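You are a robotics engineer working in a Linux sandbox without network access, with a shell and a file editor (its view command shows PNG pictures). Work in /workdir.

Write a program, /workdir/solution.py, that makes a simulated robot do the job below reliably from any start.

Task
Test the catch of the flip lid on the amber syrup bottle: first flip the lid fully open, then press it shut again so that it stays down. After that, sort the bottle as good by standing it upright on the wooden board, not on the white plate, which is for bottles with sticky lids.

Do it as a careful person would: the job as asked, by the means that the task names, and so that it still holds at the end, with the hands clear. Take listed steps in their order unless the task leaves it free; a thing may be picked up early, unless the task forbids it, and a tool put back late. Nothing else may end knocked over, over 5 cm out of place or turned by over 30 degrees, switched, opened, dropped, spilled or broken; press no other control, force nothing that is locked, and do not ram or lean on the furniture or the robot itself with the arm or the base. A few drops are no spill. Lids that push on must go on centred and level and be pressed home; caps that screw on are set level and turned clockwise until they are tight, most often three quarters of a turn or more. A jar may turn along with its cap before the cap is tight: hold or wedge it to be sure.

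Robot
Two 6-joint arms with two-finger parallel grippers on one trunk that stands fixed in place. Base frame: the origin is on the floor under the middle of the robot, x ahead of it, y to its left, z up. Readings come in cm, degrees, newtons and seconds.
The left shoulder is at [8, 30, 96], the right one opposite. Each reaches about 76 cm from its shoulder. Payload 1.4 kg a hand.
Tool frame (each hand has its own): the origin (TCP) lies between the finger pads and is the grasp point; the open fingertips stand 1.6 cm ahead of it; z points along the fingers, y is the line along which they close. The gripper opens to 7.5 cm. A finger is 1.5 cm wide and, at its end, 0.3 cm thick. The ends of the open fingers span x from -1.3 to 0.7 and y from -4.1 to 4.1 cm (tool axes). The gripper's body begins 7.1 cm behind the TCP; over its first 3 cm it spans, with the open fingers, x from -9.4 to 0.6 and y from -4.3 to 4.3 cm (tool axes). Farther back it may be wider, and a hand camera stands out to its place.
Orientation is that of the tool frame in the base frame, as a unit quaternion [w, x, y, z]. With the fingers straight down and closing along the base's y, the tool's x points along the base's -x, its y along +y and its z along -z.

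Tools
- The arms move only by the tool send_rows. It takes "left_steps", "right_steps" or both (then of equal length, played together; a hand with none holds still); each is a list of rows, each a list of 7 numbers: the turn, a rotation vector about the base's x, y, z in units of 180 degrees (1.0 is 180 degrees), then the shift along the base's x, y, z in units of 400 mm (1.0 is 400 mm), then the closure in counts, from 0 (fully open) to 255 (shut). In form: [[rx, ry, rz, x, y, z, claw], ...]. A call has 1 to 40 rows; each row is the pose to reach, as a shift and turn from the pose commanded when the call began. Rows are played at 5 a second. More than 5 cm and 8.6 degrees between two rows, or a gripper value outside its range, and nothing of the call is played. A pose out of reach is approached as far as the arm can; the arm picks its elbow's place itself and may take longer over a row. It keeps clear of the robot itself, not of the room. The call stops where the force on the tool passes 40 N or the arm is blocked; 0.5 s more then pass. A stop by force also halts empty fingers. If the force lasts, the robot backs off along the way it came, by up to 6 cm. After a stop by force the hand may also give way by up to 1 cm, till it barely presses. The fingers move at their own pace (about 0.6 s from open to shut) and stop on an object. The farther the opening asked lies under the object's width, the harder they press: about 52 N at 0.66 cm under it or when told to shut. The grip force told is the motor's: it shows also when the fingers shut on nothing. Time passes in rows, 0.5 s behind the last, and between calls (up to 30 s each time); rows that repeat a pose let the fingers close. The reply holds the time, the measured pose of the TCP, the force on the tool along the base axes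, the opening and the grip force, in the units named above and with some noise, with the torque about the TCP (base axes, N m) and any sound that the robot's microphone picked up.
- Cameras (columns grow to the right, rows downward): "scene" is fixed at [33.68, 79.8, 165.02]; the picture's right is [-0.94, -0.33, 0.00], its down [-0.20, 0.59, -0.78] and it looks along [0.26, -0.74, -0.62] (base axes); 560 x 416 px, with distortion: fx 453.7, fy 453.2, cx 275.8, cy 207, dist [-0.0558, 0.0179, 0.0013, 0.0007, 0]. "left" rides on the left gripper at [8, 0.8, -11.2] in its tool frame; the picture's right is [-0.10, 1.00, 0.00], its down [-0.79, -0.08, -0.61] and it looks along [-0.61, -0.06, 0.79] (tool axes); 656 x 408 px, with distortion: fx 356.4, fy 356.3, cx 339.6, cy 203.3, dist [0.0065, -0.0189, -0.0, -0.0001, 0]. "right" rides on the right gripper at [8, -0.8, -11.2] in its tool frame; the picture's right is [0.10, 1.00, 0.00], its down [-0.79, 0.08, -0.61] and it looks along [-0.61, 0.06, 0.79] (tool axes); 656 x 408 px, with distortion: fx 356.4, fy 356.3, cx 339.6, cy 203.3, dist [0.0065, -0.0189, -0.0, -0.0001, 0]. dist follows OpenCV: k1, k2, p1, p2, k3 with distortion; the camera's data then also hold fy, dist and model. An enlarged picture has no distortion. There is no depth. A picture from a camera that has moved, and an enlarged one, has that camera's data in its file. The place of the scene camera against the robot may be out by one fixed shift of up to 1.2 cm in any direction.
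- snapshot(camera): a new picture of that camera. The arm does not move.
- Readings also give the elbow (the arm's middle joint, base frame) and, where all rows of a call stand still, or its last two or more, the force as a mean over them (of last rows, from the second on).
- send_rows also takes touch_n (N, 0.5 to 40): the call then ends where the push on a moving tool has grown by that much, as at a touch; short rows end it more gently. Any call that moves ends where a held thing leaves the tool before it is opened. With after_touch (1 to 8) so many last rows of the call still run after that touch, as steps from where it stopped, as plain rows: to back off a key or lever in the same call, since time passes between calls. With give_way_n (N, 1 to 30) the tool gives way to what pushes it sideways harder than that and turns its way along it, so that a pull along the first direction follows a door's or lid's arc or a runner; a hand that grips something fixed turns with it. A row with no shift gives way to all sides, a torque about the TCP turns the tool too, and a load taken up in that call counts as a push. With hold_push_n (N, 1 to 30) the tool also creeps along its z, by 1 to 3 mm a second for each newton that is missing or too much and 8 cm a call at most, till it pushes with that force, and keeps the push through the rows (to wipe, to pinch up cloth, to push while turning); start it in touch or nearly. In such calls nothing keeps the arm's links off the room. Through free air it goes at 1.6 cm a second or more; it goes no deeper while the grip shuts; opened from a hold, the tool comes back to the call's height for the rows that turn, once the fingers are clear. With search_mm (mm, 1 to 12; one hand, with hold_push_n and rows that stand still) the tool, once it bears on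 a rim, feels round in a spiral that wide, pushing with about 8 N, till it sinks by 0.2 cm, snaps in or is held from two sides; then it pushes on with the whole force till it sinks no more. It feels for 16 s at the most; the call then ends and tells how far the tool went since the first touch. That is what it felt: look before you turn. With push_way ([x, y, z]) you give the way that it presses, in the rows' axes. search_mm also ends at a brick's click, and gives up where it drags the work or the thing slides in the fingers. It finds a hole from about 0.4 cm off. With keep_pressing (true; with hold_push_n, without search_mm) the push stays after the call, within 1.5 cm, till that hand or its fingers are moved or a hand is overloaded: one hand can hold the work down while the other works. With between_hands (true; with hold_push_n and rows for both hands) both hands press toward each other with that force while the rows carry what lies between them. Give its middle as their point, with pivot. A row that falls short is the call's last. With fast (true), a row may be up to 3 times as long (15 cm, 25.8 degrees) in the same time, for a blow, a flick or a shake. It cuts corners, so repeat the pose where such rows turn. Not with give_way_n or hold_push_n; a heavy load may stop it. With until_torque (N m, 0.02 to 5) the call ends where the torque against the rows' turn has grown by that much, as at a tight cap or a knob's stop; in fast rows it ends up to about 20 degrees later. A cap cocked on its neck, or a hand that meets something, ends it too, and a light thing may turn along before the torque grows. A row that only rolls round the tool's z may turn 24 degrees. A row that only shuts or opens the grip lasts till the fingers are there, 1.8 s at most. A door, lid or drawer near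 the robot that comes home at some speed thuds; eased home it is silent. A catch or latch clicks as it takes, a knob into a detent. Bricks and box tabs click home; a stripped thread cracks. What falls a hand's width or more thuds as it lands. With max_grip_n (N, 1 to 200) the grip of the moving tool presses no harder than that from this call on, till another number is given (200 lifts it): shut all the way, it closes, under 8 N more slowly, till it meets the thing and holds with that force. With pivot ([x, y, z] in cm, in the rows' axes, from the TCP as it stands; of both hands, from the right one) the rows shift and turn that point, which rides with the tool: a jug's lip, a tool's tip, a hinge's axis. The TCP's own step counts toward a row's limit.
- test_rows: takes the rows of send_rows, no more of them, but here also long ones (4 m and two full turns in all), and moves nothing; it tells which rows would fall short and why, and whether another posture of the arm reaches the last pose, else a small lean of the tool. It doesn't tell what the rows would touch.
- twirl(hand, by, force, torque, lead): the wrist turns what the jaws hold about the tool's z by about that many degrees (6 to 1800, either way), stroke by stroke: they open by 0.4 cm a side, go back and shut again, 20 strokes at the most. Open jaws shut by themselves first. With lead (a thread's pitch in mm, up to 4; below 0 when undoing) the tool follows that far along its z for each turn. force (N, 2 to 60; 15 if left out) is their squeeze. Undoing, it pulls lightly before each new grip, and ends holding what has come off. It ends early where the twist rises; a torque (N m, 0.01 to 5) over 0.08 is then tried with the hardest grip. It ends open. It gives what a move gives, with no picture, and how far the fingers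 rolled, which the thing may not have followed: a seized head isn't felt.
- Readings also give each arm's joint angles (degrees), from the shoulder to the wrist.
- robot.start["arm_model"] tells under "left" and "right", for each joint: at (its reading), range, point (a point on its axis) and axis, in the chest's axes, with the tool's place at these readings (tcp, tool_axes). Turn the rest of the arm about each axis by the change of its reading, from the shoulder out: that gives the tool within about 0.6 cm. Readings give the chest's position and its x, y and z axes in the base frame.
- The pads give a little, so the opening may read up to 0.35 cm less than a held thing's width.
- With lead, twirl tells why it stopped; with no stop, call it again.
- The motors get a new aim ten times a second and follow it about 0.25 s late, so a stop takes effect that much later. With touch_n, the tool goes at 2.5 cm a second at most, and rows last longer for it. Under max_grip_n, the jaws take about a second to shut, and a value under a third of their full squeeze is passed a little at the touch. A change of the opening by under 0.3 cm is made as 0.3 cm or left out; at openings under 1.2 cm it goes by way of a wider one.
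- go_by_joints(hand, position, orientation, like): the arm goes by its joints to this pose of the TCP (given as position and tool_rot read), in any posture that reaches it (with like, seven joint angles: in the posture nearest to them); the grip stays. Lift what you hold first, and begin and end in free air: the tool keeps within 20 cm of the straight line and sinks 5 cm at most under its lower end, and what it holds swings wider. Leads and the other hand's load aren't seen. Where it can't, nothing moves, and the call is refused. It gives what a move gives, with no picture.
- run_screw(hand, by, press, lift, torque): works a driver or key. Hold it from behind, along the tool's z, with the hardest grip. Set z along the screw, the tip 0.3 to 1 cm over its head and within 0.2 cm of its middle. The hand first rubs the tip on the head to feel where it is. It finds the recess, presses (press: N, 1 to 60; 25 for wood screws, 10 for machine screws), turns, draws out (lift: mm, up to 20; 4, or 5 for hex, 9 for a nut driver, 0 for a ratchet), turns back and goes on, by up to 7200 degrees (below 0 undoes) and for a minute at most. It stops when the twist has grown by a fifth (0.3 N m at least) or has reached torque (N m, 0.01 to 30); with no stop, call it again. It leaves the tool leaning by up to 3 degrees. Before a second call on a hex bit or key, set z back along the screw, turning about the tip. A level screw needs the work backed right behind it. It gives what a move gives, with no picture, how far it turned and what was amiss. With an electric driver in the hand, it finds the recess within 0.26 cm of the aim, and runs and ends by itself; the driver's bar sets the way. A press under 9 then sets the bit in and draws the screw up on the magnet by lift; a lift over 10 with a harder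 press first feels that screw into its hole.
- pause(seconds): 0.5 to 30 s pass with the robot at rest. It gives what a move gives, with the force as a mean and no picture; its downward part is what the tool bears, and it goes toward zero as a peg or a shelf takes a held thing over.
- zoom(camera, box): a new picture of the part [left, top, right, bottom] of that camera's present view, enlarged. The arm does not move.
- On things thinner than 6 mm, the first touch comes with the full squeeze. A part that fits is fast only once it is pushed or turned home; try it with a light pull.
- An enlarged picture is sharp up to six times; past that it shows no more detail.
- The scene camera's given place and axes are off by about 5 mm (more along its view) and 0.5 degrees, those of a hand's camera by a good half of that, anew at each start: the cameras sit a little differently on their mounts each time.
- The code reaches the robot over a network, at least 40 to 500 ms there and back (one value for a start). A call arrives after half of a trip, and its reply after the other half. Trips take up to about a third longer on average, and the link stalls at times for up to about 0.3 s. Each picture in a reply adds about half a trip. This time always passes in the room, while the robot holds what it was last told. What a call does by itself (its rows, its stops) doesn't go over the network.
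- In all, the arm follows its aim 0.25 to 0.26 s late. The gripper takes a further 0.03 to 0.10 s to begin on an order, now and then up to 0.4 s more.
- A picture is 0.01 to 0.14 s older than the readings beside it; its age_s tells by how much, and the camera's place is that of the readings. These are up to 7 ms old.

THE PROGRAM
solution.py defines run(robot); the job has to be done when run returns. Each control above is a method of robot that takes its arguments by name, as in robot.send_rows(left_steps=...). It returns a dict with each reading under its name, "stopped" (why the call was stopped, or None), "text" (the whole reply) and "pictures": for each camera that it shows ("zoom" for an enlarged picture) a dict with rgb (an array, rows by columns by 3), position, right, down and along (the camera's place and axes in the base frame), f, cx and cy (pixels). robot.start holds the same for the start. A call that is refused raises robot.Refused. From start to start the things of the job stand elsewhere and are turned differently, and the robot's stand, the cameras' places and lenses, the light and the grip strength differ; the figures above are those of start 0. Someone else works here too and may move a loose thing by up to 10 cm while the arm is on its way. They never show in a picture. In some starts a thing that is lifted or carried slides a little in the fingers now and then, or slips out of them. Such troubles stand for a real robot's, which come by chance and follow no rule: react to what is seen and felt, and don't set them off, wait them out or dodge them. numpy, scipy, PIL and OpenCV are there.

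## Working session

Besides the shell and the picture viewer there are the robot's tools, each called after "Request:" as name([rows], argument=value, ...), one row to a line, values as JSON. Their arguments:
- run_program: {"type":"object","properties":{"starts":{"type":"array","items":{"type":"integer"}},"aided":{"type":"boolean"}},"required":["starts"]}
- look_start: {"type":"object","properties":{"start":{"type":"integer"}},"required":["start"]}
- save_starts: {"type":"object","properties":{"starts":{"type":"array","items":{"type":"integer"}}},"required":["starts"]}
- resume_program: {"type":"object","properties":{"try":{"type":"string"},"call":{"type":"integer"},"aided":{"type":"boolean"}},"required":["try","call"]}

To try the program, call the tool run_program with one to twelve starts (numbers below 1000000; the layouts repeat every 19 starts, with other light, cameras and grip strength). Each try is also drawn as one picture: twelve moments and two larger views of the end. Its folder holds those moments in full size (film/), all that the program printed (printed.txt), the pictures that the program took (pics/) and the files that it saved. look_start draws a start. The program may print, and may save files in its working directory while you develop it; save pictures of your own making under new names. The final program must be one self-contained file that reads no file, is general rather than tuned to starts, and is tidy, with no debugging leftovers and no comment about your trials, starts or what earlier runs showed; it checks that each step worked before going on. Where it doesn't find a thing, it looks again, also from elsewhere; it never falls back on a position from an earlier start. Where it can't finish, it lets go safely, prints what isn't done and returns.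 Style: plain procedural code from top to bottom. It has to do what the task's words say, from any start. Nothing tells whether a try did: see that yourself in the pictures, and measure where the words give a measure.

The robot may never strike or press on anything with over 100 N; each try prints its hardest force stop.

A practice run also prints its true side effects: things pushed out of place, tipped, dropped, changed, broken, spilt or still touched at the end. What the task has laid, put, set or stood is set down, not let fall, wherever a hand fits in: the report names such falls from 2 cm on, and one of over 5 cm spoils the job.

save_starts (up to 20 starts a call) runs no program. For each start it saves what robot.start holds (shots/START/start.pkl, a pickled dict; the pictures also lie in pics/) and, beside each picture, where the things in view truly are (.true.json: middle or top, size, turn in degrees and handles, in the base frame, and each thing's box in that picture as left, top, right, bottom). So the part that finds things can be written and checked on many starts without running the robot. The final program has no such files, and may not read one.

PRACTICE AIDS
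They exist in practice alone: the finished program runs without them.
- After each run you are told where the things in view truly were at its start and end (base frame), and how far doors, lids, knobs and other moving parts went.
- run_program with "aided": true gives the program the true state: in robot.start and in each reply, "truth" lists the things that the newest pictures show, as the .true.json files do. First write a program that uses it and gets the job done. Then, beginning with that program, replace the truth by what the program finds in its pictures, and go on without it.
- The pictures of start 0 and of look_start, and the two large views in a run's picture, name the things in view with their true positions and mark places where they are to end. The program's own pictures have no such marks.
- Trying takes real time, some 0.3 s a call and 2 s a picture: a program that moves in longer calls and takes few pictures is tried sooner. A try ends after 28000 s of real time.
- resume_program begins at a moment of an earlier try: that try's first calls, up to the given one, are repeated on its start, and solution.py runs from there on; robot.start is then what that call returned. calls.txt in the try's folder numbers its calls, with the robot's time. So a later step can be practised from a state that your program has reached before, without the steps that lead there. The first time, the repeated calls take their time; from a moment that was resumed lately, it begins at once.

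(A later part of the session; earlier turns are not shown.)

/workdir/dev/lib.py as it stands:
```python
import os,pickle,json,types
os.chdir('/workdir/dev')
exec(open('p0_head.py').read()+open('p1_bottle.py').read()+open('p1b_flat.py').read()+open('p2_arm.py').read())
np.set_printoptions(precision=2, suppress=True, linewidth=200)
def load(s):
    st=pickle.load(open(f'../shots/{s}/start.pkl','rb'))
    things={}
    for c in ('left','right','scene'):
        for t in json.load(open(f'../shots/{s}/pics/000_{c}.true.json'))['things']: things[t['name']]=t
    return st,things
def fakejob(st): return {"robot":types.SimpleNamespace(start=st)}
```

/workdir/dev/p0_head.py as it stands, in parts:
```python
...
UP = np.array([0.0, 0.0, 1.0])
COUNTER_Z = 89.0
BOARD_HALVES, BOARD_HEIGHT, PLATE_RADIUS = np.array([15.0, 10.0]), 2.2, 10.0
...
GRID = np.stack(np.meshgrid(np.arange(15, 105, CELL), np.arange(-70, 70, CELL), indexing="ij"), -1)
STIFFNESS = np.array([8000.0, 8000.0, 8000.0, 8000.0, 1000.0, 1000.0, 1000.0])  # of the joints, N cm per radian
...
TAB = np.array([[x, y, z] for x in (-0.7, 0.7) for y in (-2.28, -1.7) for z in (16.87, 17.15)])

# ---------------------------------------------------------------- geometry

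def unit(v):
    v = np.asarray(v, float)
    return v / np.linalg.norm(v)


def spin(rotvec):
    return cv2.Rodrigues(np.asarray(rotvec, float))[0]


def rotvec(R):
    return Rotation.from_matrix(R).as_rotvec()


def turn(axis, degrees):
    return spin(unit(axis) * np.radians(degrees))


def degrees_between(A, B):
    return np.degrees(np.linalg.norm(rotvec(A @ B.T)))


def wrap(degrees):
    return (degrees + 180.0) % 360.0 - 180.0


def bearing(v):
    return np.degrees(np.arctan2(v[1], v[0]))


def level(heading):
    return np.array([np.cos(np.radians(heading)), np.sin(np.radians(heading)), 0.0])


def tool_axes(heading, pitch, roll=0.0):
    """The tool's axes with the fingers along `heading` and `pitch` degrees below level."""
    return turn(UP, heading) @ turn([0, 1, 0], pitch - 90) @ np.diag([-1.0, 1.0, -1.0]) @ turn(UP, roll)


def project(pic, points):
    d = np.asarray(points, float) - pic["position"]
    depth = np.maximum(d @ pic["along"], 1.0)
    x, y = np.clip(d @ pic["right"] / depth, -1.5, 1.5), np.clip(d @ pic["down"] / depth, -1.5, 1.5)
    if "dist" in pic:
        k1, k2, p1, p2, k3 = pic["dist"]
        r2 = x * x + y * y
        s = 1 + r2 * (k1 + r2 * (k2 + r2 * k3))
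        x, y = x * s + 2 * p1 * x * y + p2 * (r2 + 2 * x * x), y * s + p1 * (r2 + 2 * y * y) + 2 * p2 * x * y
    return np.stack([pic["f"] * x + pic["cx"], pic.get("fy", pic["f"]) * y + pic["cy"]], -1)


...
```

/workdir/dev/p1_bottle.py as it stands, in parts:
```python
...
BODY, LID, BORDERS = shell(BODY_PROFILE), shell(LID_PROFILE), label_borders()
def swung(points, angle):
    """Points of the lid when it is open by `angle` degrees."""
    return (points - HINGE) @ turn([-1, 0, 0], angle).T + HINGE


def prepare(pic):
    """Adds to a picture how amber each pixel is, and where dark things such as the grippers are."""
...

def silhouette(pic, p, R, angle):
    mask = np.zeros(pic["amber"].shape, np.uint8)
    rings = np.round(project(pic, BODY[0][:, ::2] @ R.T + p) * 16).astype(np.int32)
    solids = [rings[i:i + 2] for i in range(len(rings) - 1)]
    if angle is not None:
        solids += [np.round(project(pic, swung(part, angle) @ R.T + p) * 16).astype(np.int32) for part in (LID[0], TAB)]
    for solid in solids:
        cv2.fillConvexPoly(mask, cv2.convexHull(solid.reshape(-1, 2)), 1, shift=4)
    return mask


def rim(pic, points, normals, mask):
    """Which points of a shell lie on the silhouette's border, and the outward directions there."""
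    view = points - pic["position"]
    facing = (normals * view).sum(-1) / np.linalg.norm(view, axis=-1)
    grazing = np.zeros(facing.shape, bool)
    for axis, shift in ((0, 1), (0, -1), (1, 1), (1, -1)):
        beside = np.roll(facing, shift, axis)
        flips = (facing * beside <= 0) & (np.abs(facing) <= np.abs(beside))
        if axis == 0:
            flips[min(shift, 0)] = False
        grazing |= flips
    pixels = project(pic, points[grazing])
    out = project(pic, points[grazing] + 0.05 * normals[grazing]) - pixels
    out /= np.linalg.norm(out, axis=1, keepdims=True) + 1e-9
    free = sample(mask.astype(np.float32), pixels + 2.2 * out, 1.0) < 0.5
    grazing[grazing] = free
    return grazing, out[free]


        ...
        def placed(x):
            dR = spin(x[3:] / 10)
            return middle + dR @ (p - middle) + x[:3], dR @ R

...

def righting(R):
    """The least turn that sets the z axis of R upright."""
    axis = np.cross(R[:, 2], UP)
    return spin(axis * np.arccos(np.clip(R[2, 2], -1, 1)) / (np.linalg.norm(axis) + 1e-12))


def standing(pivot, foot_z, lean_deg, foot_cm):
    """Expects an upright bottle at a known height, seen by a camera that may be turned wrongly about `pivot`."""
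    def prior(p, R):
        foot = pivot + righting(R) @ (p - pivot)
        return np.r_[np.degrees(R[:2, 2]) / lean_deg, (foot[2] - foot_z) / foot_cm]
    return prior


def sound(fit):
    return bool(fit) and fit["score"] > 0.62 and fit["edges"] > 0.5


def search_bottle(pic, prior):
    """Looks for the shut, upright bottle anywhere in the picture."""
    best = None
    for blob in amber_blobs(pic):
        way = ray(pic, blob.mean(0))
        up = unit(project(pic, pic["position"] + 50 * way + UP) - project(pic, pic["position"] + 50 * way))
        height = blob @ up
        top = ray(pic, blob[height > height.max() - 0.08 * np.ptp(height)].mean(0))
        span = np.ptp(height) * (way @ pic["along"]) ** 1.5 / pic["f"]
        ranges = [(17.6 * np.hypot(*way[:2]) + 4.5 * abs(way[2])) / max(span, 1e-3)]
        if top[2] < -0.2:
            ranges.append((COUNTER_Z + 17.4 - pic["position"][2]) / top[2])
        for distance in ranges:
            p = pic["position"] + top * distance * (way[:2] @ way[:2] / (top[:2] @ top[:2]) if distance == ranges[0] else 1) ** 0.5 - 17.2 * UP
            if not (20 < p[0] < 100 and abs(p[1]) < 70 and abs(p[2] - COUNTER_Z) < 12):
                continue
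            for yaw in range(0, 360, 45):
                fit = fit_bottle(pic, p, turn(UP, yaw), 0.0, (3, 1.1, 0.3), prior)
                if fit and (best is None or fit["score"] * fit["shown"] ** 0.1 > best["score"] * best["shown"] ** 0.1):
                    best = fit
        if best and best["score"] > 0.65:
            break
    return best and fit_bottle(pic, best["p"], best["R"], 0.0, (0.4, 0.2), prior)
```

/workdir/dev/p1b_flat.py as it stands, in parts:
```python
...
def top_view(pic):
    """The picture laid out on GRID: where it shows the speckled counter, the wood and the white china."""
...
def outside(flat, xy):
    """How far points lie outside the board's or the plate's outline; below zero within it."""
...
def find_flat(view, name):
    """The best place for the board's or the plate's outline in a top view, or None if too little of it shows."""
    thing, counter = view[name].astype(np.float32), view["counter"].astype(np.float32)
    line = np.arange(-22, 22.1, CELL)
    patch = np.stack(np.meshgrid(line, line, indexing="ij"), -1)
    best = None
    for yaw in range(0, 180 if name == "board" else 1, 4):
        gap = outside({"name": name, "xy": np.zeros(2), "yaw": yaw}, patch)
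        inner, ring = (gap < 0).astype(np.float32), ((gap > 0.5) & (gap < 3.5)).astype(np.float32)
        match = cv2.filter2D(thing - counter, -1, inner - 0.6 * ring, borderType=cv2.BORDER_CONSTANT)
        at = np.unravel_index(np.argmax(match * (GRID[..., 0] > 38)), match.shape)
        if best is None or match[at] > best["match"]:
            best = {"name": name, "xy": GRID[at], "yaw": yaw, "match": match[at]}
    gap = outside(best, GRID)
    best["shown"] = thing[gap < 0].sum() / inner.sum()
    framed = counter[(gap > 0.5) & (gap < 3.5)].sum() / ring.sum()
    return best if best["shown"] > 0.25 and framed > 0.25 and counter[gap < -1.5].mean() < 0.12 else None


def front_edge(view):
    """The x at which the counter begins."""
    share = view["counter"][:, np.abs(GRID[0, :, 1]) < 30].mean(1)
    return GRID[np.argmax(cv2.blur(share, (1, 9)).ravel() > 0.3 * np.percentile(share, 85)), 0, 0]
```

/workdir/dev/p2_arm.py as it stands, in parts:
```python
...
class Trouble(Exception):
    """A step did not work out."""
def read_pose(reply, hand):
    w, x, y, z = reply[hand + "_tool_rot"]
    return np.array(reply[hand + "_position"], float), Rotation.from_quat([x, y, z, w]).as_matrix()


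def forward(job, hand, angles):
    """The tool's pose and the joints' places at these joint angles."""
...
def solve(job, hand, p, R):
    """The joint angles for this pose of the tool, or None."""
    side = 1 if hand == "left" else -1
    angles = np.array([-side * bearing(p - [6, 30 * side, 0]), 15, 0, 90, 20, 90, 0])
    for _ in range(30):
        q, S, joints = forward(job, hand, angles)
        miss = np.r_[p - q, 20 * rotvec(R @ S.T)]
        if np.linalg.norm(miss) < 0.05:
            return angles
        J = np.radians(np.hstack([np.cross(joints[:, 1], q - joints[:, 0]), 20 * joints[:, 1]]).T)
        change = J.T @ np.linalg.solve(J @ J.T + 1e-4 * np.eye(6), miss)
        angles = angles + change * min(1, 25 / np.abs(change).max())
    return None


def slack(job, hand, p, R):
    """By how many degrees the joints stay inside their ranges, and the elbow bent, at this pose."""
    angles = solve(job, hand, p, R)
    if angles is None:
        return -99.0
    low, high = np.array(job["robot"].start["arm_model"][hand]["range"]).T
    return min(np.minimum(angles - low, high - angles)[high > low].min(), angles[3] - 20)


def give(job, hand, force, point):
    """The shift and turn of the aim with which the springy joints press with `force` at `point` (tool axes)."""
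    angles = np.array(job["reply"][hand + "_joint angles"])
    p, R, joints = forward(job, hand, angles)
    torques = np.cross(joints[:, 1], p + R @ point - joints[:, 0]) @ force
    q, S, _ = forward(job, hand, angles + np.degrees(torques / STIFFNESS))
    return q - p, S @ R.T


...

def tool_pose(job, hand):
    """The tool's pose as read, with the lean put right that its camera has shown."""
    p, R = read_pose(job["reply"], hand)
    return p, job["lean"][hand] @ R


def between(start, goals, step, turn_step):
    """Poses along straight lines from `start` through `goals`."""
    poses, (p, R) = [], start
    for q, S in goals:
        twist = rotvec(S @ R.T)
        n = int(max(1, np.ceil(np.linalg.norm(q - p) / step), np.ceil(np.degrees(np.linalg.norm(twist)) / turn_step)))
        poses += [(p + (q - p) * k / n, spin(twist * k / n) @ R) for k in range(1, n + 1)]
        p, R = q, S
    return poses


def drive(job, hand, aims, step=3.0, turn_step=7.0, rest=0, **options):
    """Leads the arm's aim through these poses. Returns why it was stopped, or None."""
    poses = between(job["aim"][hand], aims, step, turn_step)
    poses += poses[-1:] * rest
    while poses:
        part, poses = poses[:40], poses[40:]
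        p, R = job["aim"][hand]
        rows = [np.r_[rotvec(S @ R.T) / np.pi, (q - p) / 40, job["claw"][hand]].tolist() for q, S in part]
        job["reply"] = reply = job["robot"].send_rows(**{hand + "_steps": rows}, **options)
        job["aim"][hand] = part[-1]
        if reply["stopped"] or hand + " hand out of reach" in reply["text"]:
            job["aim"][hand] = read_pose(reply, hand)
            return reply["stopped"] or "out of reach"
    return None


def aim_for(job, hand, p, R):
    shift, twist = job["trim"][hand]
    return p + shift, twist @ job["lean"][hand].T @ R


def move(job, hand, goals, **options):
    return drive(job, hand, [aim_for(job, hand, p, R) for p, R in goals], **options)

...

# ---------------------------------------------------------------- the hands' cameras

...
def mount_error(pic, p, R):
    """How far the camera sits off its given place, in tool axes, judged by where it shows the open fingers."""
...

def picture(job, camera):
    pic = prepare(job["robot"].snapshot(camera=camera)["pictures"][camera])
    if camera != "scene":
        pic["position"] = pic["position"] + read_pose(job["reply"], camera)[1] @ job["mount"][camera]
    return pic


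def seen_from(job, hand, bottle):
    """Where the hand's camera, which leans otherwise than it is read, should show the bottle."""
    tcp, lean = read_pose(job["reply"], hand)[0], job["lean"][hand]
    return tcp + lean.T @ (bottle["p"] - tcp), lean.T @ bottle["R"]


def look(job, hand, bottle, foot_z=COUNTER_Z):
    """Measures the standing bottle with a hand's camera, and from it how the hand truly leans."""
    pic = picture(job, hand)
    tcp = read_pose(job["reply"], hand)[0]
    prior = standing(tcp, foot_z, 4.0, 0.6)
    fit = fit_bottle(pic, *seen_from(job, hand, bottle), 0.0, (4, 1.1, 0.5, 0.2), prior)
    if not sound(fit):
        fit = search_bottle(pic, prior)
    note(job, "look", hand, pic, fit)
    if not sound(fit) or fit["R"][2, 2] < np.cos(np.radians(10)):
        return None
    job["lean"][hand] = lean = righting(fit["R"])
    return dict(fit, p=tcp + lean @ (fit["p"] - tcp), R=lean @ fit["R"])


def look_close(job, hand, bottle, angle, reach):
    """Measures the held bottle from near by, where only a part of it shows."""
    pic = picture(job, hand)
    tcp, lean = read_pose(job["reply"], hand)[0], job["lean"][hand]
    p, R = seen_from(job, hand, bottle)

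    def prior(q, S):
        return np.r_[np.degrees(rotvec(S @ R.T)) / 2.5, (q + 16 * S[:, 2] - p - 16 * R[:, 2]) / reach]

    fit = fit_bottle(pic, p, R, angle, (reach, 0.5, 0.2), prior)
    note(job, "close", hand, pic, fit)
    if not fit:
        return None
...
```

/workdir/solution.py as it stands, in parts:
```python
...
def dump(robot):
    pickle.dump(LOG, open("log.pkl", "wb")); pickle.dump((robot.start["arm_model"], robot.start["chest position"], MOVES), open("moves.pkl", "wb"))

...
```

```bash
cd /workdir/dev; python3 - <<'EOF'
s=open('p0_head.py').read()
s=s.replace('''

# ---------------------------------------------------------------- geometry
''','''WEIGHT = 3.4

SIDE = {"left": 1, "right": -1}
TRAVEL_Z = COUNTER_Z + 24
WORK_SPOT, WORK_YAW = np.array([47.0, -6.0]), -83.0
# The ends of the shut fingers in tool axes: their middle, the corner of the straight side and of the sloped side.
TIP, STRAIGHT_CORNER, SLOPED_CORNER = (0, 0, 1.62), (0.6, 0, 1.62), (-0.7, 0, 1.62)
# Ways to grip the bottle: the fingers' heading in its axes, how high, how far short of its axis, and the width there.
BODY_GRIPS = [{"heading": h, "height": 9.0, "short": 1.6, "width": 4.5} for h in (0, 180)]
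CAP_GRIPS = [{"heading": h + k, "height": 15.8, "short": 0.0, "width": 3.7} for h in (90, 270) for k in (0, -24, 24)]
GRIP_PITCH = 18.0


# ---------------------------------------------------------------- geometry
''')
s=s.replace('''def wrap(degrees):''','''def swing(a, b):
    """The least turn that takes the direction a to the direction b."""
    axis = np.cross(unit(a), unit(b))
    return spin(axis * np.arccos(np.clip(unit(a) @ unit(b), -1, 1)) / (np.linalg.norm(axis) + 1e-12))


def wrap(degrees):''')
s=s.replace('''def project(pic, points):''','''def pose_at(bottle, point, heading, pitch, roll=0.0, part=(0, 0, 0)):
    """The tool's pose that puts its `part` at `point`; the point and the heading are in the bottle's axes."""
    R = bottle["R"] @ tool_axes(heading, pitch, roll)
    return bottle["p"] + bottle["R"] @ point - R @ part, R


def upright(xy, z, yaw):
    return {"p": np.r_[xy, z], "R": turn(UP, yaw)}


def yaw_of(bottle):
    return bearing(bottle["R"][:, 0])


def project(pic, points):''')
open('p0_head.py','w').write(s)

s=open('p1_bottle.py').read()
a=s.index('def silhouette('); b=s.index('def rim(')
s=s[:a]+'''def painted(pic, solids):
    mask = np.zeros(pic["amber"].shape, np.uint8)
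    for solid in solids:
        pixels = np.round(project(pic, solid.reshape(-1, 3)) * 16).astype(np.int32)
        cv2.fillConvexPoly(mask, cv2.convexHull(pixels), 1, shift=4)
    return mask


def lid_solids(p, R, angle):
    return [] if angle is None else [swung(part, angle) @ R.T + p for part in (LID[0], TAB)]


def silhouette(pic, p, R, angle):
    rings = BODY[0][:, ::2] @ R.T + p
    return painted(pic, [rings[i:i + 2] for i in range(len(rings) - 1)] + lid_solids(p, R, angle))


'''+s[b:]
a=s.index('def righting('); b=s.index('def standing(')
s=s[:a]+s[b:]
s=s.replace("righting(R) @ (p - pivot)","swing(R[:, 2], UP) @ (p - pivot)")
s=s.replace('''def search_bottle(pic, prior):
    """Looks for the shut, upright bottle anywhere in the picture."""''','''def search_bottle(pic, angle, prior):
    """Looks for the upright bottle anywhere in the picture."""''')
s=s.replace("turn(UP, yaw), 0.0, (3, 1.1, 0.3), prior)","turn(UP, yaw), angle, (3, 1.1, 0.3), prior)").replace('best["R"], 0.0, (0.4, 0.2), prior)','best["R"], angle, (0.4, 0.2), prior)')
s+='''

def lid_angle(pic, p, R):
    """By how many degrees the lid stands open on the bottle so placed."""
    evidence = pic["evidence"] * (1 - silhouette(pic, p, R, None))
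    angles = np.arange(0, 151, 2.0)
    return angles[np.argmax([(evidence * painted(pic, lid_solids(p, R, angle))).sum() for angle in angles])]
'''
open('p1_bottle.py','w').write(s)

s=open('p1b_flat.py').read()
s=s.replace("framed > 0.25","framed > 0.12")
open('p1b_flat.py','w').write(s)

s=open('p2_arm.py').read()
a=s.index('def give('); b=s.index('# ---------------------------------------------------------------- the hands\' cameras')
s=s[:a]+'''def tool_pose(job, hand):
    """The tool's pose as read, with the lean put right that its camera has shown."""
    p, R = read_pose(job["reply"], hand)
    return p, job["lean"][hand] @ R


def aim_for(job, hand, pose, force=None, part=(0, 0, 0)):
    """Where to aim the springy joints so that the tool stands at `pose` while its `part` presses with `force`."""
    p, R = pose[0], job["lean"][hand].T @ pose[1]
    if force is not None:
        angles = solve(job, hand, p, R)
        if angles is None:
            raise Trouble(f"the {hand} arm cannot reach so far")
        q, S, joints = forward(job, hand, angles)
        torques = np.cross(joints[:, 1], q + S @ part - joints[:, 0]) @ force
        bent_q, bent_S, _ = forward(job, hand, angles + np.degrees(torques / STIFFNESS))
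        p, R = p + bent_q - q, bent_S @ S.T @ R
    shift, twist = job["trim"][hand]
    return p + shift, twist @ R


def blend(a, b, share):
    return a[0] + share * (b[0] - a[0]), spin(share * rotvec(b[1] @ a[1].T)) @ a[1]


def steps_between(a, b, step, turn_step):
    return int(np.ceil(max(np.linalg.norm(b[0] - a[0]) / step, degrees_between(a[1], b[1]) / turn_step, 0.5)))


def drive(job, legs, step=3.0, turn_step=7.0, **options):
    """Leads the aims in straight lines through the legs; each leg holds an aim for one hand or for both."""
    rows, here = [], job["aim"]
    for leg in legs:
        n = max(steps_between(here[hand], leg[hand], step, turn_step) for hand in leg)
        rows += [{hand: blend(here[hand], leg[hand], k / n) for hand in leg} for k in range(1, n + 1)]
        here = leg
    for first in range(0, len(rows), 40):
        part, steps = rows[first:first + 40], {}
        for hand in here:
            p, R = job["aim"][hand]
            steps[hand + "_steps"] = [[*(rotvec(row[hand][1] @ R.T) / np.pi).tolist(), *((row[hand][0] - p) / 40).tolist(),
                                       job["claw"][hand]] for row in part]
        job["reply"] = reply = job["robot"].send_rows(**steps, **options)
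        job["aim"].update(part[-1])
        if reply["stopped"]:
            job["aim"] = {hand: read_pose(reply, hand) for hand in SIDE}
            raise Trouble(reply["stopped"])


def move(job, hand, poses, force=None, part=(0, 0, 0), **options):
    drive(job, [{hand: aim_for(job, hand, pose, force, part)} for pose in poses], **options)


def settle(job, hand, pose, within=0.15, **options):
    """Goes to a pose in free air, and trims the aim until the soft joints have really brought the tool there."""
    for _ in range(4):
        move(job, hand, [pose], **options)
        p, R = tool_pose(job, hand)
        miss, twist_miss = pose[0] - p, rotvec(pose[1] @ R.T)
        if np.linalg.norm(miss) < within and np.degrees(np.linalg.norm(twist_miss)) < 8 * within:
            return
        shift, twist = job["trim"][hand]
        if np.linalg.norm(shift + miss) > 2.2:
            raise Trouble(f"something holds the {hand} hand back")
        job["trim"][hand] = shift + 0.8 * miss, spin(0.8 * twist_miss) @ twist


def set_gap(job, hand, gap):
    job["claw"][hand] = int(np.clip(255 * (1 - gap / 7.5), 0, 255))
    drive(job, [{hand: job["aim"][hand]}] * 2, max_grip_n=45)


def aloft(pose):
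    """The pose above this one from which the hand can travel over everything on the counter."""
    return np.r_[pose[0][:2], TRAVEL_Z], tool_axes(bearing(pose[1][:, 2]), 35)


def park(job, hand, out=0.0):
    """Takes a hand that is in free air to its side, from where its camera overlooks the counter."""
    side = SIDE[hand]
    job["aim"][hand], job["trim"][hand] = read_pose(job["reply"], hand), (np.zeros(3), np.eye(3))
    pose = np.array([27 - out / 2, side * (30 + out), COUNTER_Z + 21]), tool_axes(-side * 20, 58)
    if np.linalg.norm(pose[0] - job["aim"][hand][0]) > 2.5:
        move(job, hand, [pose])


'''+s[b:]
a=s.index('def picture(job')
s=s[:a]+'''def picture(job, camera):
    pic = prepare(job["robot"].snapshot(camera=camera)["pictures"][camera])
    if camera in SIDE:
        tcp, R = read_pose(job["reply"], camera)
        pic["position"] = pic["position"] + R @ job["mount"][camera]
        pic = turned(pic, job["lean"][camera], tcp)
    return pic


def turned(pic, R, pivot):
    """The same picture, taken to come from a camera that is turned by R about `pivot`."""
    return dict(pic, position=pivot + R @ (pic["position"] - pivot), **{way: R @ pic[way] for way in ("right", "down", "along")})


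def righted(job, hand, pic, fit):
    """Learns from the upright bottle how the hand truly leans, and returns the bottle with that put right."""
    tcp, lean = read_pose(job["reply"], hand)[0], swing(fit["R"][:, 2], UP)
    job["lean"][hand] = lean @ job["lean"][hand]
    return dict(fit, p=tcp + lean @ (fit["p"] - tcp), R=lean @ fit["R"], lid=lid_angle(pic, fit["p"], fit["R"]))


def near(bottle, degrees, cm):
    """Expects the bottle about as it was last known."""
    def prior(p, R):
        return np.r_[np.degrees(rotvec(R @ bottle["R"].T)) / degrees, (p + 12 * R[:, 2] - bottle["p"] - 12 * UP) / cm]
    return prior


def look(job, hand, bottle):
    """Measures the standing bottle with a hand's camera from where all of it shows."""
    pic = picture(job, hand)
    prior = standing(read_pose(job["reply"], hand)[0], bottle["p"][2], 4.0, 1.0)
    fit = fit_bottle(pic, bottle["p"], bottle["R"], job["lid"], (4, 1.1, 0.5, 0.2), prior)
    if not sound(fit):
        fit = search_bottle(pic, job["lid"], prior)
    if not sound(fit) or np.degrees(np.arccos(fit["R"][2, 2])) > 10:
        raise Trouble("the bottle is not standing where it was")
    return righted(job, hand, pic, fit)


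def look_close(job, hand, bottle, reach):
    """Measures the bottle from near by, where a part of it is hidden."""
    pic = picture(job, hand)
    fit = fit_bottle(pic, bottle["p"], bottle["R"], job["lid"], (reach, 0.5, 0.2), near(bottle, 3.0, reach))
    if not fit or fit["score"] < 0.55 or fit["edges"] < 0.35:
        raise Trouble("the bottle is not where it was")
    return righted(job, hand, pic, fit)
'''
s=s.replace('''    side = 1 if hand == "left" else -1
    angles = np.array([-side * bearing(p - [6, 30 * side, 0]), 15, 0, 90, 20, 90, 0])''','''    angles = np.array([-SIDE[hand] * bearing(p - [6, 30 * SIDE[hand], 0]), 15, 0, 90, 20, 90, 0])''')
s=s.replace('def slack(job, hand, p, R):','def slack(job, hand, pose):').replace('''    angles = solve(job, hand, p, R)
    if angles is None:
        return -99.0''','''    angles = solve(job, hand, *pose)
    if angles is None:
        return -99.0''')
open('p2_arm.py','w').write(s)
EOF
cat > p3_task.py <<'EOF'


# ---------------------------------------------------------------- overlooking the counter

def survey(job):
    """Finds the bottle, the board and the plate: with the scene camera, else with the hands', also from other places."""
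    found = {}
    for out in (0, 14, -8):
        for hand in SIDE:
            park(job, hand, out)
        for camera in ("scene", "right", "left"):
            pic = picture(job, camera)
            view = top_view(pic)
            job["edge"] = max(job["edge"], front_edge(view)) if camera == "scene" else job["edge"]
            for name in ("board", "plate"):
                found[name] = found.get(name) or find_flat(view, name)
            if not found.get("bottle"):
                fit = search_bottle(pic, job["lid"], standing(pic["position"], COUNTER_Z + 0.5, 0.7 if camera == "scene" else 4, 1.5))
                found["bottle"] = fit if sound(fit) else None
            if all(found.values()):
                break
        if found["bottle"] and found["board"]:
            job["board"], job["plate"] = found["board"], found["plate"] or job["plate"]
            xy = found["bottle"]["p"][:2]
            return upright(xy, COUNTER_Z + BOARD_HEIGHT * (outside(job["board"], xy) < -1), yaw_of(found["bottle"]))
    raise Trouble("the board is not to be seen" if found["bottle"] else "the bottle is not to be seen standing")


def clearance(job, xy):
    return np.min([outside(flat, xy) for flat in (job["board"], job["plate"]) if flat], axis=0)


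def work_spot(job):
    """A place on the bare counter where both hands can work on the bottle."""
    spots = GRID[(GRID[..., 0] >= min(max(46, job["edge"] + 9), 52)) & (GRID[..., 0] <= 53) & (np.abs(GRID[..., 1] + 7) <= 11)]
    return spots[np.argmin(np.maximum(11 - clearance(job, spots), 0) ** 2 + np.linalg.norm(spots - WORK_SPOT, axis=1))]


def ready_for_test(job, bottle):
    xy = bottle["p"][:2]
    return np.linalg.norm(xy - work_spot(job)) < 5 and clearance(job, xy) > 4.5 and abs(wrap(yaw_of(bottle) - WORK_YAW)) < 10


def board_beside(job, camera, bottle):
    """Finds the board in a picture that is first brought in line with the bottle's known place."""
    pic = picture(job, camera)
    fit = fit_bottle(pic, bottle["p"], bottle["R"], job["lid"], (7, 1.1, 0.5), near(bottle, 3.0, 4.0))
    if fit and fit["score"] > 0.55 and fit["shown"] > 0.3:
        eye = pic["position"]
        pic = turned(pic, swing(fit["p"] + 3 * fit["R"][:, 2] - eye, bottle["p"] + 3 * UP - eye), eye)
    elif camera != "scene":
        return None
    return find_flat(top_view(pic), "board")


def watch_board(job, bottle):
    """Looks at the board around the bottle with the right hand's camera, else with the scene camera."""
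    base = np.array([6.0, -30.0, COUNTER_Z + 25])
    heading = bearing(bottle["p"] - base)
    move(job, "right", [(base + 33 * level(heading), tool_axes(heading, 58))])
    return board_beside(job, "right", bottle) or board_beside(job, "scene", bottle)


# ---------------------------------------------------------------- moving the bottle

def grip_poses(bottle, grip):
    """The hand's poses for a first look at the bottle, for a close look, and for gripping it."""
    heading, height = grip["heading"], grip["height"]
    return [pose_at(bottle, z * UP - back * level(heading), heading, pitch)
            for back, z, pitch in ((14, 13, 45), (7.5, height + 0.3, GRIP_PITCH), (grip["short"], height, GRIP_PITCH))]


def ease(job, hand, bottle, grip):
    """The least slack of the joints in taking or leaving the bottle with this grip."""
    view, close, hold = grip_poses(bottle, grip)
    least = 99.0
    for pose in (hold, (hold[0] + 4 * UP, hold[1]), close, view, aloft(view)):
        least = min(least, slack(job, hand, pose))
        if least < 0:
            break
    return least


def plan_shift(job, bottle, xy):
    """The hand, the grip and the yaw with which the bottle gets to `xy`, turned as nearly as can be for the test."""
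    plans = []
    for hand in SIDE:
        for grip in BODY_GRIPS + CAP_GRIPS:
            taking = ease(job, hand, bottle, grip)
            for off in sorted(range(-180, 180, 15), key=abs) if taking > 4 else ():
                goal = upright(xy, COUNTER_Z, WORK_YAW + off)
                if abs(wrap(yaw_of(goal) + grip["heading"] + 35 * SIDE[hand])) < 75 and ease(job, hand, goal, grip) > 14:
                    cost = (off != 0) * (30 + max(abs(off), 60) / 3) + 3 * max(18 - taking, 0) + 4 * (grip in CAP_GRIPS) + abs(wrap(2 * grip["heading"])) / 12
                    plans.append((cost, hand, grip, goal))
                    break
    if not plans:
        raise Trouble("neither hand can grip the bottle where it stands")
    return min(plans, key=lambda plan: plan[0])[1:]


def take(job, hand, bottle, grip):
    """Grips the standing bottle and returns where it is."""
    view = grip_poses(bottle, grip)[0]
    move(job, hand, [aloft(view), view])
    job["low"][hand] = True
    seen = look(job, hand, bottle)
    if np.linalg.norm((seen["p"] - bottle["p"])[:2]) > 5 or ease(job, hand, seen, grip) < 2 or degrees_between(seen["R"], bottle["R"]) > 20:
        job["bottle"] = upright(seen["p"][:2], bottle["p"][2], yaw_of(seen))
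        raise Trouble("the bottle stands elsewhere now")
    for reach in (4, 2):
        settle(job, hand, grip_poses(seen, grip)[1], within=0.3, step=2.0)
        last, seen = seen, look_close(job, hand, seen, reach)
        if np.linalg.norm(seen["p"] - last["p"]) < 1.5:
            break
    settle(job, hand, grip_poses(seen, grip)[2], within=0.25, step=1.0)
    job["holding"] = hand
    set_gap(job, hand, 0)
    if not -0.6 < job["reply"][hand + "_finger_gap"] - grip["width"] < 0.8:
        raise Trouble("the fingers have missed the bottle")
    return seen


def check_hold(job, hand, grip):
    if job["reply"][hand + "_finger_gap"] < grip["width"] - 1.2:
        raise Trouble("the bottle has slipped from the fingers")


def lift(job, hand, pose, height):
    for extra in (0.7, 1.4, 2.2, 3.0):
        move(job, hand, [(pose[0] + height * UP, pose[1])], (WEIGHT + extra) * UP, step=0.8)
        if tool_pose(job, hand)[0][2] > pose[0][2] + height - 0.6:
            return
    raise Trouble("the bottle does not come up")


def carry(job, hand, grip, start, goal):
    """Carries the bottle from one pose of the hand to another, keeping the sagging arm to its height."""
    n = steps_between(start, goal, 9, 35)
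    for k in range(1, n + 1):
        pose = blend(start, goal, k / n)
        move(job, hand, [pose], WEIGHT * UP, step=1.5, turn_step=5)
        check_hold(job, hand, grip)
        shift, twist = job["trim"][hand]
        job["trim"][hand] = shift + 0.5 * np.clip(pose[0] - tool_pose(job, hand)[0], -1, 1), twist


def set_down(job, hand, pose):
    """Lowers the bottle until it stands, then opens the fingers gently and draws them back."""
    drive(job, [{hand: aim_for(job, hand, pose, force * UP)} for force in (WEIGHT, 0.0, -1.5)], step=0.6)
    let_go(job, hand)


def let_go(job, hand):
    move(job, hand, [tool_pose(job, hand)], step=1.0)
    set_gap(job, hand, job["reply"][hand + "_finger_gap"] + 0.7)
    set_gap(job, hand, 7.5)
    job["holding"] = None
    p, R = tool_pose(job, hand)
    move(job, hand, [(p - 7 * level(bearing(R[:, 2])) + 0.5 * UP, R)], step=1.5)


def rise(job, hand):
    p, R = tool_pose(job, hand)
    move(job, hand, [aloft((p - 4 * level(bearing(R[:, 2])), R))])
    job["low"][hand] = False


def shift_bottle(job, bottle):
    """Stands the bottle on the work spot, turned so that the hands can get at its lid, or more nearly so."""
    hand, grip, goal = plan_shift(job, bottle, work_spot(job))
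    seen = take(job, hand, bottle, grip)
    way = np.linspace(bottle["p"][:2], goal["p"][:2], 12)
    height = 2.0 + BOARD_HEIGHT * (clearance(job, way).min() < 6.5)
    goal["p"][2] += seen["p"][2] - bottle["p"][2]
    start, end = grip_poses(seen, grip)[2], grip_poses(goal, grip)[2]
    lift(job, hand, start, height)
    carry(job, hand, grip, (start[0] + height * UP, start[1]), (np.r_[end[0][:2], start[0][2] + height], end[1]))
    set_down(job, hand, end)
    rise(job, hand)


# ---------------------------------------------------------------- the lid

def hold_down(job, newtons):
    """The left hand's aim with which it presses the bottle onto the counter."""
    return aim_for(job, "left", job["hold"], -newtons * UP)


def look_at_lid(job, bottle, point, heading, reach):
    if job["claw"]["right"]:
        set_gap(job, "right", 7.5)
    settle(job, "right", pose_at(bottle, point, heading, 0, 90, SLOPED_CORNER), within=0.25, step=2.0)
    return look_close(job, "right", bottle, reach)


def pop_lid(job, bottle):
    """Sets the shut fingertips against the collar, under the tab, and lifts harder each time until the catch gives."""
    set_gap(job, "right", 0)
    settle(job, "right", pose_at(bottle, (0, -2.7, 15.85), 125, 0, 90, SLOPED_CORNER), within=0.12, step=1.0)
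    inward = 3 * bottle["R"][:, 1]
    touch, under = (pose_at(bottle, (0, -1.84, z), 125, 0, 90, SLOPED_CORNER) for z in (15.85, 16.55))
    move(job, "right", [touch, touch], inward, SLOPED_CORNER, step=0.5)
    job["lid"] = None

    def lifting(newtons):
        return {"left": hold_down(job, newtons + 2), "right": aim_for(job, "right", under, inward + newtons * UP, SLOPED_CORNER)}

    drive(job, [lifting(4)], step=0.7)
    for newtons in (7, 9, 11, 13, 15.5, 18, 21):
        if tool_pose(job, "right")[0][2] > under[0][2] + 2:
            break
        drive(job, [lifting(newtons), lifting(newtons), lifting(4)], step=1.5)
    drive(job, [{"left": hold_down(job, 6), "right": aim_for(job, "right", pose_at(bottle, (1, -5, 20.5), 125, 5, 90, TIP))}], step=1.5)


def swing_open(job, bottle):
    """Follows the lid round its hinge with the fingertips and presses it against its stop."""
    set_gap(job, "right", 0)
    front, *arc, stop = (pose_at(bottle, (0, y, z), 122, 15, 90, TIP) for y, z in
                         ((-3.3, 17.9), (-1.8, 17.9), (-0.6, 18.7), (0.9, 19.4), (2.5, 19.6), (3.9, 19.3), (4.7, 18.4)))
    settle(job, "right", front, step=1.5)
    move(job, "right", arc + [stop], step=0.5)
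    move(job, "right", [stop, stop], -2 * UP, TIP, step=0.5)
    move(job, "right", [pose_at(bottle, point, 135, 10, 90, TIP) for point in ((0.8, 4.7, 21), (6, 0, 21))], step=1.5)


def swing_shut(job, bottle):
    """Reaches under the open lid from the side and sweeps it over with the fingers' straight edge."""
    set_gap(job, "right", 0)
    side, *arc = (pose_at(bottle, point, 145, 10, 90, STRAIGHT_CORNER) for point in
                  ((4.8, 3, 15), (-0.3, 6.1, 15), (-0.3, 6.1, 17), (-0.5, 5.5, 18.6), (-0.8, 4, 19.1), (-0.9, -0.3, 19.1)))
    settle(job, "right", side, within=0.2, step=1.5)
    move(job, "right", arc, step=0.6)


def press_shut(job, bottle):
    """Presses on the front of the lid, harder each time until the catch clicks."""
    set_gap(job, "right", 0)
    over, on = (pose_at(bottle, (-1.1, -0.6, z), 130, 8, 90, STRAIGHT_CORNER) for z in (19.2, 17.9))
    settle(job, "right", over, within=0.25, step=1.0)

    def pressing(newtons):
        return {"right": aim_for(job, "right", on, -newtons * UP, (0, 0, 0.5))}

    drive(job, [pressing(3)], step=0.6)
    for newtons in (6, 9, 12, 15, 18, 22):
        if "click" in job["reply"]["text"]:
            break
        drive(job, [pressing(newtons), pressing(newtons), pressing(3)], step=1.5)
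    move(job, "right", [over, pose_at(bottle, (2, -5, 19.5), 128, 5, 90, TIP)], step=1.5)


def test_lid(job, bottle):
    """With the left hand holding the bottle down, flips the lid fully open and presses it shut again."""
    job["hold"] = tool_pose(job, "left")
    drive(job, [{"left": hold_down(job, 6)}], step=0.7)
    far, close, beside = ((2.5, -9, 16.5), 125), ((1, -4.5, 16.5), 125), ((6, -2, 18), 148)
    job["low"]["right"] = True
    bottle = look_at_lid(job, bottle, *far, 4)
    bottle = look_at_lid(job, bottle, *close, 1.1)
    for _ in range(10):
        if not job["opened"] and bottle["lid"] < 14:
            pop_lid(job, bottle)
            bottle = look_at_lid(job, bottle, *close, 1.5)
        elif not job["opened"]:
            swing_open(job, bottle)
            bottle = look_at_lid(job, bottle, *beside, 1.5)
            job["opened"] = bottle["lid"] >= 142
        elif bottle["lid"] > 3:
            if bottle["lid"] > 15:
                swing_shut(job, bottle)
            press_shut(job, bottle)
            bottle = look_at_lid(job, bottle, *close, 1.5)
        else:
            job["lid"], job["tested"] = 0.0, True
            break
    move(job, "right", [pose_at(bottle, far[0], far[1], 0, 90, SLOPED_CORNER)])
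    job["low"]["right"] = False
    park(job, "right")
    move(job, "left", [job["hold"]], step=1.0)
    if not job["tested"]:
        raise Trouble("the lid would not " + ("shut" if job["opened"] else "open"))


# ---------------------------------------------------------------- the board

def place_on_board(job, grip, z):
    """How the bottle is to stand on the board: as near its middle as the left arm reaches with ease."""
    toward = unit(job["board"]["xy"] - [6, 30])
    for short in np.arange(0, 12, 1.0):
        goal = upright(job["board"]["xy"] - short * toward, z, bearing(toward) - grip["heading"])
        if outside(job["board"], goal["p"][:2]) < -4.5 and ease(job, "left", goal, grip) > 12:
            return goal
    raise Trouble("the board is out of reach")


def stand_on_board(job, bottle, grip, ground):
    """Carries the held bottle, which stands on a surface at height `ground`, over the board and sets it down."""
    z = bottle["p"][2] - ground + COUNTER_Z + BOARD_HEIGHT
    start = grip_poses(bottle, grip)[2]
    height = z + 2.0 - bottle["p"][2]
    lift(job, "left", start, height)
    here = start[0] + height * UP, start[1]
    for _ in range(4):
        goal = place_on_board(job, grip, z)
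        end = grip_poses(goal, grip)[2]
        carry(job, "left", grip, here, (end[0] + 2.0 * UP, end[1]))
        here = end[0] + 2.0 * UP, end[1]
        last = job["board"]
        job["board"] = watch_board(job, dict(goal, p=goal["p"] + tool_pose(job, "left")[0] - end[0])) or last
        if np.linalg.norm(job["board"]["xy"] - last["xy"]) < 1.6:
            break
    set_down(job, "left", end)
    move(job, "left", [grip_poses(goal, grip)[0]])
    seen = look(job, "left", goal)
    rise(job, "left")
    park(job, "left")
    job["board"] = watch_board(job, seen) or job["board"]
    park(job, "right")
    job["sorted"] = outside(job["board"], seen["p"][:2]) < -4


# ---------------------------------------------------------------- the job

def begin(robot):
    """Notes what is known at the start, and raises the hands above the counter."""
    job = {"robot": robot, "reply": robot.start, "aim": {hand: read_pose(robot.start, hand) for hand in SIDE},
           "trim": {hand: (np.zeros(3), np.eye(3)) for hand in SIDE}, "lean": {hand: np.eye(3) for hand in SIDE},
           "claw": {hand: 0 for hand in SIDE}, "low": {hand: False for hand in SIDE}, "holding": None,
           "bottle": None, "board": None, "plate": None, "edge": 0.0, "lid": 0.0, "opened": False, "tested": False, "sorted": False}
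    job["mount"] = {hand: mount_error(robot.start["pictures"][hand], *job["aim"][hand]) for hand in SIDE}
    drive(job, [{hand: (np.array([27, 30 * side, COUNTER_Z + 14]), tool_axes(0, 70)) for hand, side in SIDE.items()}])
    return job


def back_off(job):
    """After a mishap: lets the bottle stand, and takes both hands away from it."""
    for hand in ("right", "left"):
        if job["holding"] == hand:
            set_down(job, hand, tool_pose(job, hand))
        if job["low"][hand]:
            rise(job, hand)
        if job["claw"][hand]:
            set_gap(job, hand, 7.5)
        park(job, hand)


def next_step(job):
    bottle = survey(job)
    bottle, job["bottle"] = job["bottle"] or bottle, None
    grip = BODY_GRIPS[0]
    if not (ready_for_test(job, bottle) or job["tested"] and ease(job, "left", bottle, grip) > 10):
        shift_bottle(job, bottle)
        return
    held = take(job, "left", bottle, grip)
    if not job["tested"]:
        test_lid(job, held)
    stand_on_board(job, held, grip, bottle["p"][2])


def run(robot):
    job = begin(robot)
    for _ in range(10):
        try:
            next_step(job)
        except (Trouble, robot.Refused) as trouble:
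            print("Trying again:", trouble)
            back_off(job)
        if job["sorted"]:
            print("The lid was flipped open and pressed shut, and the bottle stands on the board.")
            return
    print("Not done:", ", ".join(text for key, text in (("opened", "opening the lid"), ("tested", "shutting the lid"),
                                                        ("sorted", "standing the bottle on the board")) if not job[key]))
EOF
cat > dbg.py <<'EOF'


import pickle, traceback
np.set_printoptions(precision=2, suppress=True, linewidth=200)
LOG, MOVES, DEPTH, STATE = [], [], [0], {}
def _truth(job):
    for t in job["reply"].get("truth", []): STATE[t["name"]] = t
    l, b = STATE.get("cane syrup bottle flip lid"), STATE.get("cane syrup bottle")
    return f"lid {l and l['now']} b {b and (b['centre'], b['yaw'], b['tilt'])}" if b else ""
def _short(x):
    if isinstance(x, dict) and "p" in x:
        return f"{x['p']} yaw {yaw_of(x):.0f} " + " ".join(f"{k} {x[k]:.2f}" for k in ("score", "shown", "edges", "lid") if k in x)
    if isinstance(x, dict) and "xy" in x: return f"{x['name']} {x['xy']} {x['yaw']} {x['shown']:.2f}"
    if isinstance(x, tuple): return " ".join(_short(v) for v in x)
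    return str(x)
def _wrap(name):
    f = globals()[name]
    def g(job, *a, **k):
        print(" " * DEPTH[0] + f"> {name} t={job['reply']['time']}"); DEPTH[0] += 1
        try: out = f(job, *a, **k)
        finally: DEPTH[0] -= 1
        extra = ""
        if name in ("look", "look_close"): extra = f"lean {np.degrees(rotvec(job['lean'][a[0]]))}"
        if name == "survey": extra = f"{_short(job['board'])} {_short(job['plate'])} edge {job['edge']}"
        if out is not None: print(" " * DEPTH[0] + f"< {name}", _short(out), extra)
        return out
    globals()[name] = g
for _n in "survey plan_shift take look look_close lift carry set_down pop_lid swing_open swing_shut press_shut watch_board back_off place_on_board".split(): _wrap(_n)
_drive = drive
def drive(job, legs, **kw):
    try: _drive(job, legs, **kw)
    finally:
        r = job["reply"]; MOVES.append((list(legs[0]), dict(job["aim"]), {k: v for k, v in r.items() if k != "pictures"}))
        extra = [l for l in r["text"].split("\n") if not l.startswith(("left_", "right_", "time", "chest", "left joints", "right joints", "stops so far"))]
        for hand in legs[0]:
            p, R = read_pose(r, hand)
            print(" " * DEPTH[0] + f". {hand[0]} {p} lag {job['aim'][hand][0] - p} F {r[hand + '_ft_force']} g {r[hand + '_finger_gap']}", _truth(job), extra or "")
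_picture = picture
def picture(job, camera):
    pic = _picture(job, camera)
    LOG.append({"camera": camera, "pic": {k: v for k, v in pic.items() if k not in ("amber", "dark", "planes", "evidence")}, "fit": None, "lid": job["lid"],
                "reply": {k: v for k, v in job["reply"].items() if k != "pictures"}, "who": traceback.extract_stack()[-2].name})
    print(" " * DEPTH[0] + f"picture {len(LOG) - 1} {camera}")
    return pic
_fit_bottle = fit_bottle
def fit_bottle(pic, p, R, *a):
    fit = _fit_bottle(pic, p, R, *a)
    LOG[-1]["fit"] = fit; LOG[-1].setdefault("guess", (p, R))
    return fit
_run = run
def run(robot):
    try: _run(robot)
    finally:
        pickle.dump(LOG, open("log.pkl", "wb")); pickle.dump((robot.start["arm_model"], robot.start["chest position"], MOVES), open("moves.pkl", "wb"))
EOF
cat > mk.sh <<'EOF'
cd /workdir/dev
cat p0_head.py p1_bottle.py p1b_flat.py p2_arm.py p3_task.py > final.py
if [ "$1" = final ]; then cp final.py ../solution.py; else cat final.py dbg.py > ../solution.py; fi
EOF
python3 - <<'EOF'
s=open('lib.py').read().replace("open('p2_arm.py').read())","open('p2_arm.py').read()+open('p3_task.py').read())")
open('lib.py','w').write(s)
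EOF
cat > pl.py <<'EOF'
exec(open('/workdir/dev/lib.py').read())
import time
for s in range(19):
    st,T=load(s); job=fakejob(st); t=time.time()
    b=T['cutting board']; job['board']={'name':'board','xy':np.array(b['centre'][:2]),'yaw':b['yaw']}
    job['plate']={'name':'plate','xy':np.array(T['side plate']['centre'][:2] if 'side plate' in T else [78,-29]),'yaw':0}
    job['edge']=T['dish cabinet drawer']['handles'][0][0]-2
    b=T['cane syrup bottle']; bottle=upright(b['centre'][:2],89,b['yaw']); spot=work_spot(job)
    out=[s,bottle['p'][:2],b['yaw'],'spot',spot,round(float(clearance(job,spot)),1)]
    for k in range(4):
        if ready_for_test(job,bottle): break
        hand,grip,goal=plan_shift(job,bottle,spot)
        out+=['|',hand,grip['heading'],round(ease(job,hand,bottle,grip)),round(ease(job,hand,goal,grip)),round(yaw_of(goal))]
        bottle=goal
    out+=['|| hold',round(ease(job,'left',bottle,BODY_GRIPS[0])),'r',[round(slack(job,'right',pose_at(bottle,pt,H,pi,90,TIP))) for pt,H,pi in (((2.5,-9,16.5),125,0),((0,-2,16),125,0),((0,5,19),122,15),((6,-2,18),148,0),((0,6,15),145,10))]]
    g=place_on_board(job,BODY_GRIPS[0],91.2); out+=['board',round(np.linalg.norm(g['p'][:2]-job['board']['xy'])),round(time.time()-t,1)]
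    print(*out)
EOF
python3 pl.py
```

```text
0 [61.3 -3.2] 38.0 spot [47. -6.] 19.2 | right 0 45 16 -8 | left 0 26 35 -68 | right 114 41 43 -83 || hold 9 r [17, 28, 34, 22, 36] board 0 1.0
1 [ 50.7 -11.8] 96.0 spot [46.5 -7. ] 10.7 | left 246 34 24 37 | right 0 30 16 -8 | left 0 25 36 -68 | right 114 39 41 -83 || hold 12 r [16, 28, 35, 20, 35] board 0 1.5
2 [ 48.8 -16.1] -90.0 spot [47. -6.] 12.5 | left 66 34 38 -83 || hold 10 r [17, 28, 34, 22, 36] board 0 0.3
3 [48.8 -8.9] -102.0 spot [47. -6.] 17.2 | left 66 48 38 -83 || hold 9 r [17, 28, 34, 22, 36] board 0 0.4
4 [ 43.7 -14.4] -177.0 spot [47. -6.] 12.7 | right 180 25 19 -113 | left 66 48 38 -83 || hold 9 r [17, 28, 34, 22, 36] board 0 1.0
5 [50.   1.3] -99.0 spot [47. -6.] 14.8 | left 66 47 38 -83 || hold 9 r [17, 28, 34, 22, 36] board 0 0.4
6 [ 46.7 -11.4] -143.0 spot [47.5 -7.5] 10.7 | left 66 28 37 -83 || hold 10 r [18, 28, 35, 20, 34] board 0 0.4
7 [ 66.4 -10. ] 88.0 spot [47. -6.] 23.0 | right 270 36 19 157 | left 180 42 26 172 | right 180 16 19 -113 | left 66 48 38 -83 || hold 9 r [17, 28, 34, 22, 36] board 0 1.4
8 [54.   5.2] -48.0 spot [47. -6.] 12.0 | right 114 30 43 -83 || hold 9 r [17, 28, 34, 22, 36] board 0 0.5
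9 [66.3 -0.1] -29.0 spot [47. -6.] 13.1 | left 0 33 35 -68 | right 114 41 43 -83 || hold 9 r [17, 28, 34, 22, 36] board 0 0.9
10 [45.5 -2.6] -20.0 spot [46.5 -5.5] 10.3 | right 90 21 34 -83 || hold 10 r [17, 28, 34, 23, 37] board 0 0.4
11 [ 57.9 -20.5] -49.0 spot [ 46. -18.] 10.6 | right 66 47 16 -83 || hold 10 r [17, 28, 41, 3, 21] board 0 0.4
12 [ 62.3 -13.5] -31.0 spot [47. -6.] 14.0 | right 66 42 25 -68 | right 114 41 43 -83 || hold 9 r [17, 28, 34, 22, 36] board 0 0.6
13 [59.2 -3.2] 50.0 spot [47. -6.] 13.7 | right 0 38 16 -8 | left 0 26 35 -68 | right 114 41 43 -83 || hold 10 r [17, 28, 34, 22, 36] board 0 1.1
14 [ 45.4 -20.5] 79.0 spot [46. -7.] 10.6 | left 246 36 25 37 | right 0 29 15 -8 | left 0 24 37 -68 | right 114 39 41 -83 || hold 13 r [15, 28, 35, 20, 35] board 0 3.4
15 [51.9 -8.2] 84.0 spot [ 46. -12.] 10.6 | left 270 22 18 7 | right 0 28 21 -8 | left 0 13 18 -83 || hold 18 r [14, 27, 37, 12, 29] board 0 1.6
16 [54.9  6.2] -5.0 spot [46.  -2.5] 10.5 | left 0 40 32 -68 | left 66 20 39 -83 || hold 6 r [17, 28, 33, 28, 39] board 0 0.9
17 [ 51.5 -16.3] 125.0 spot [ 46. -11.] 10.3 | left 180 41 17 172 | right 180 20 29 -128 | left 66 44 32 -83 || hold 18 r [14, 27, 37, 14, 30] board 0 2.0
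18 [59.7  0.6] -8.0 spot [47. -6.] 11.5 | left 0 39 35 -68 | right 114 41 43 -83 || hold 9 r [17, 28, 34, 22, 36] board 0 1.4
```

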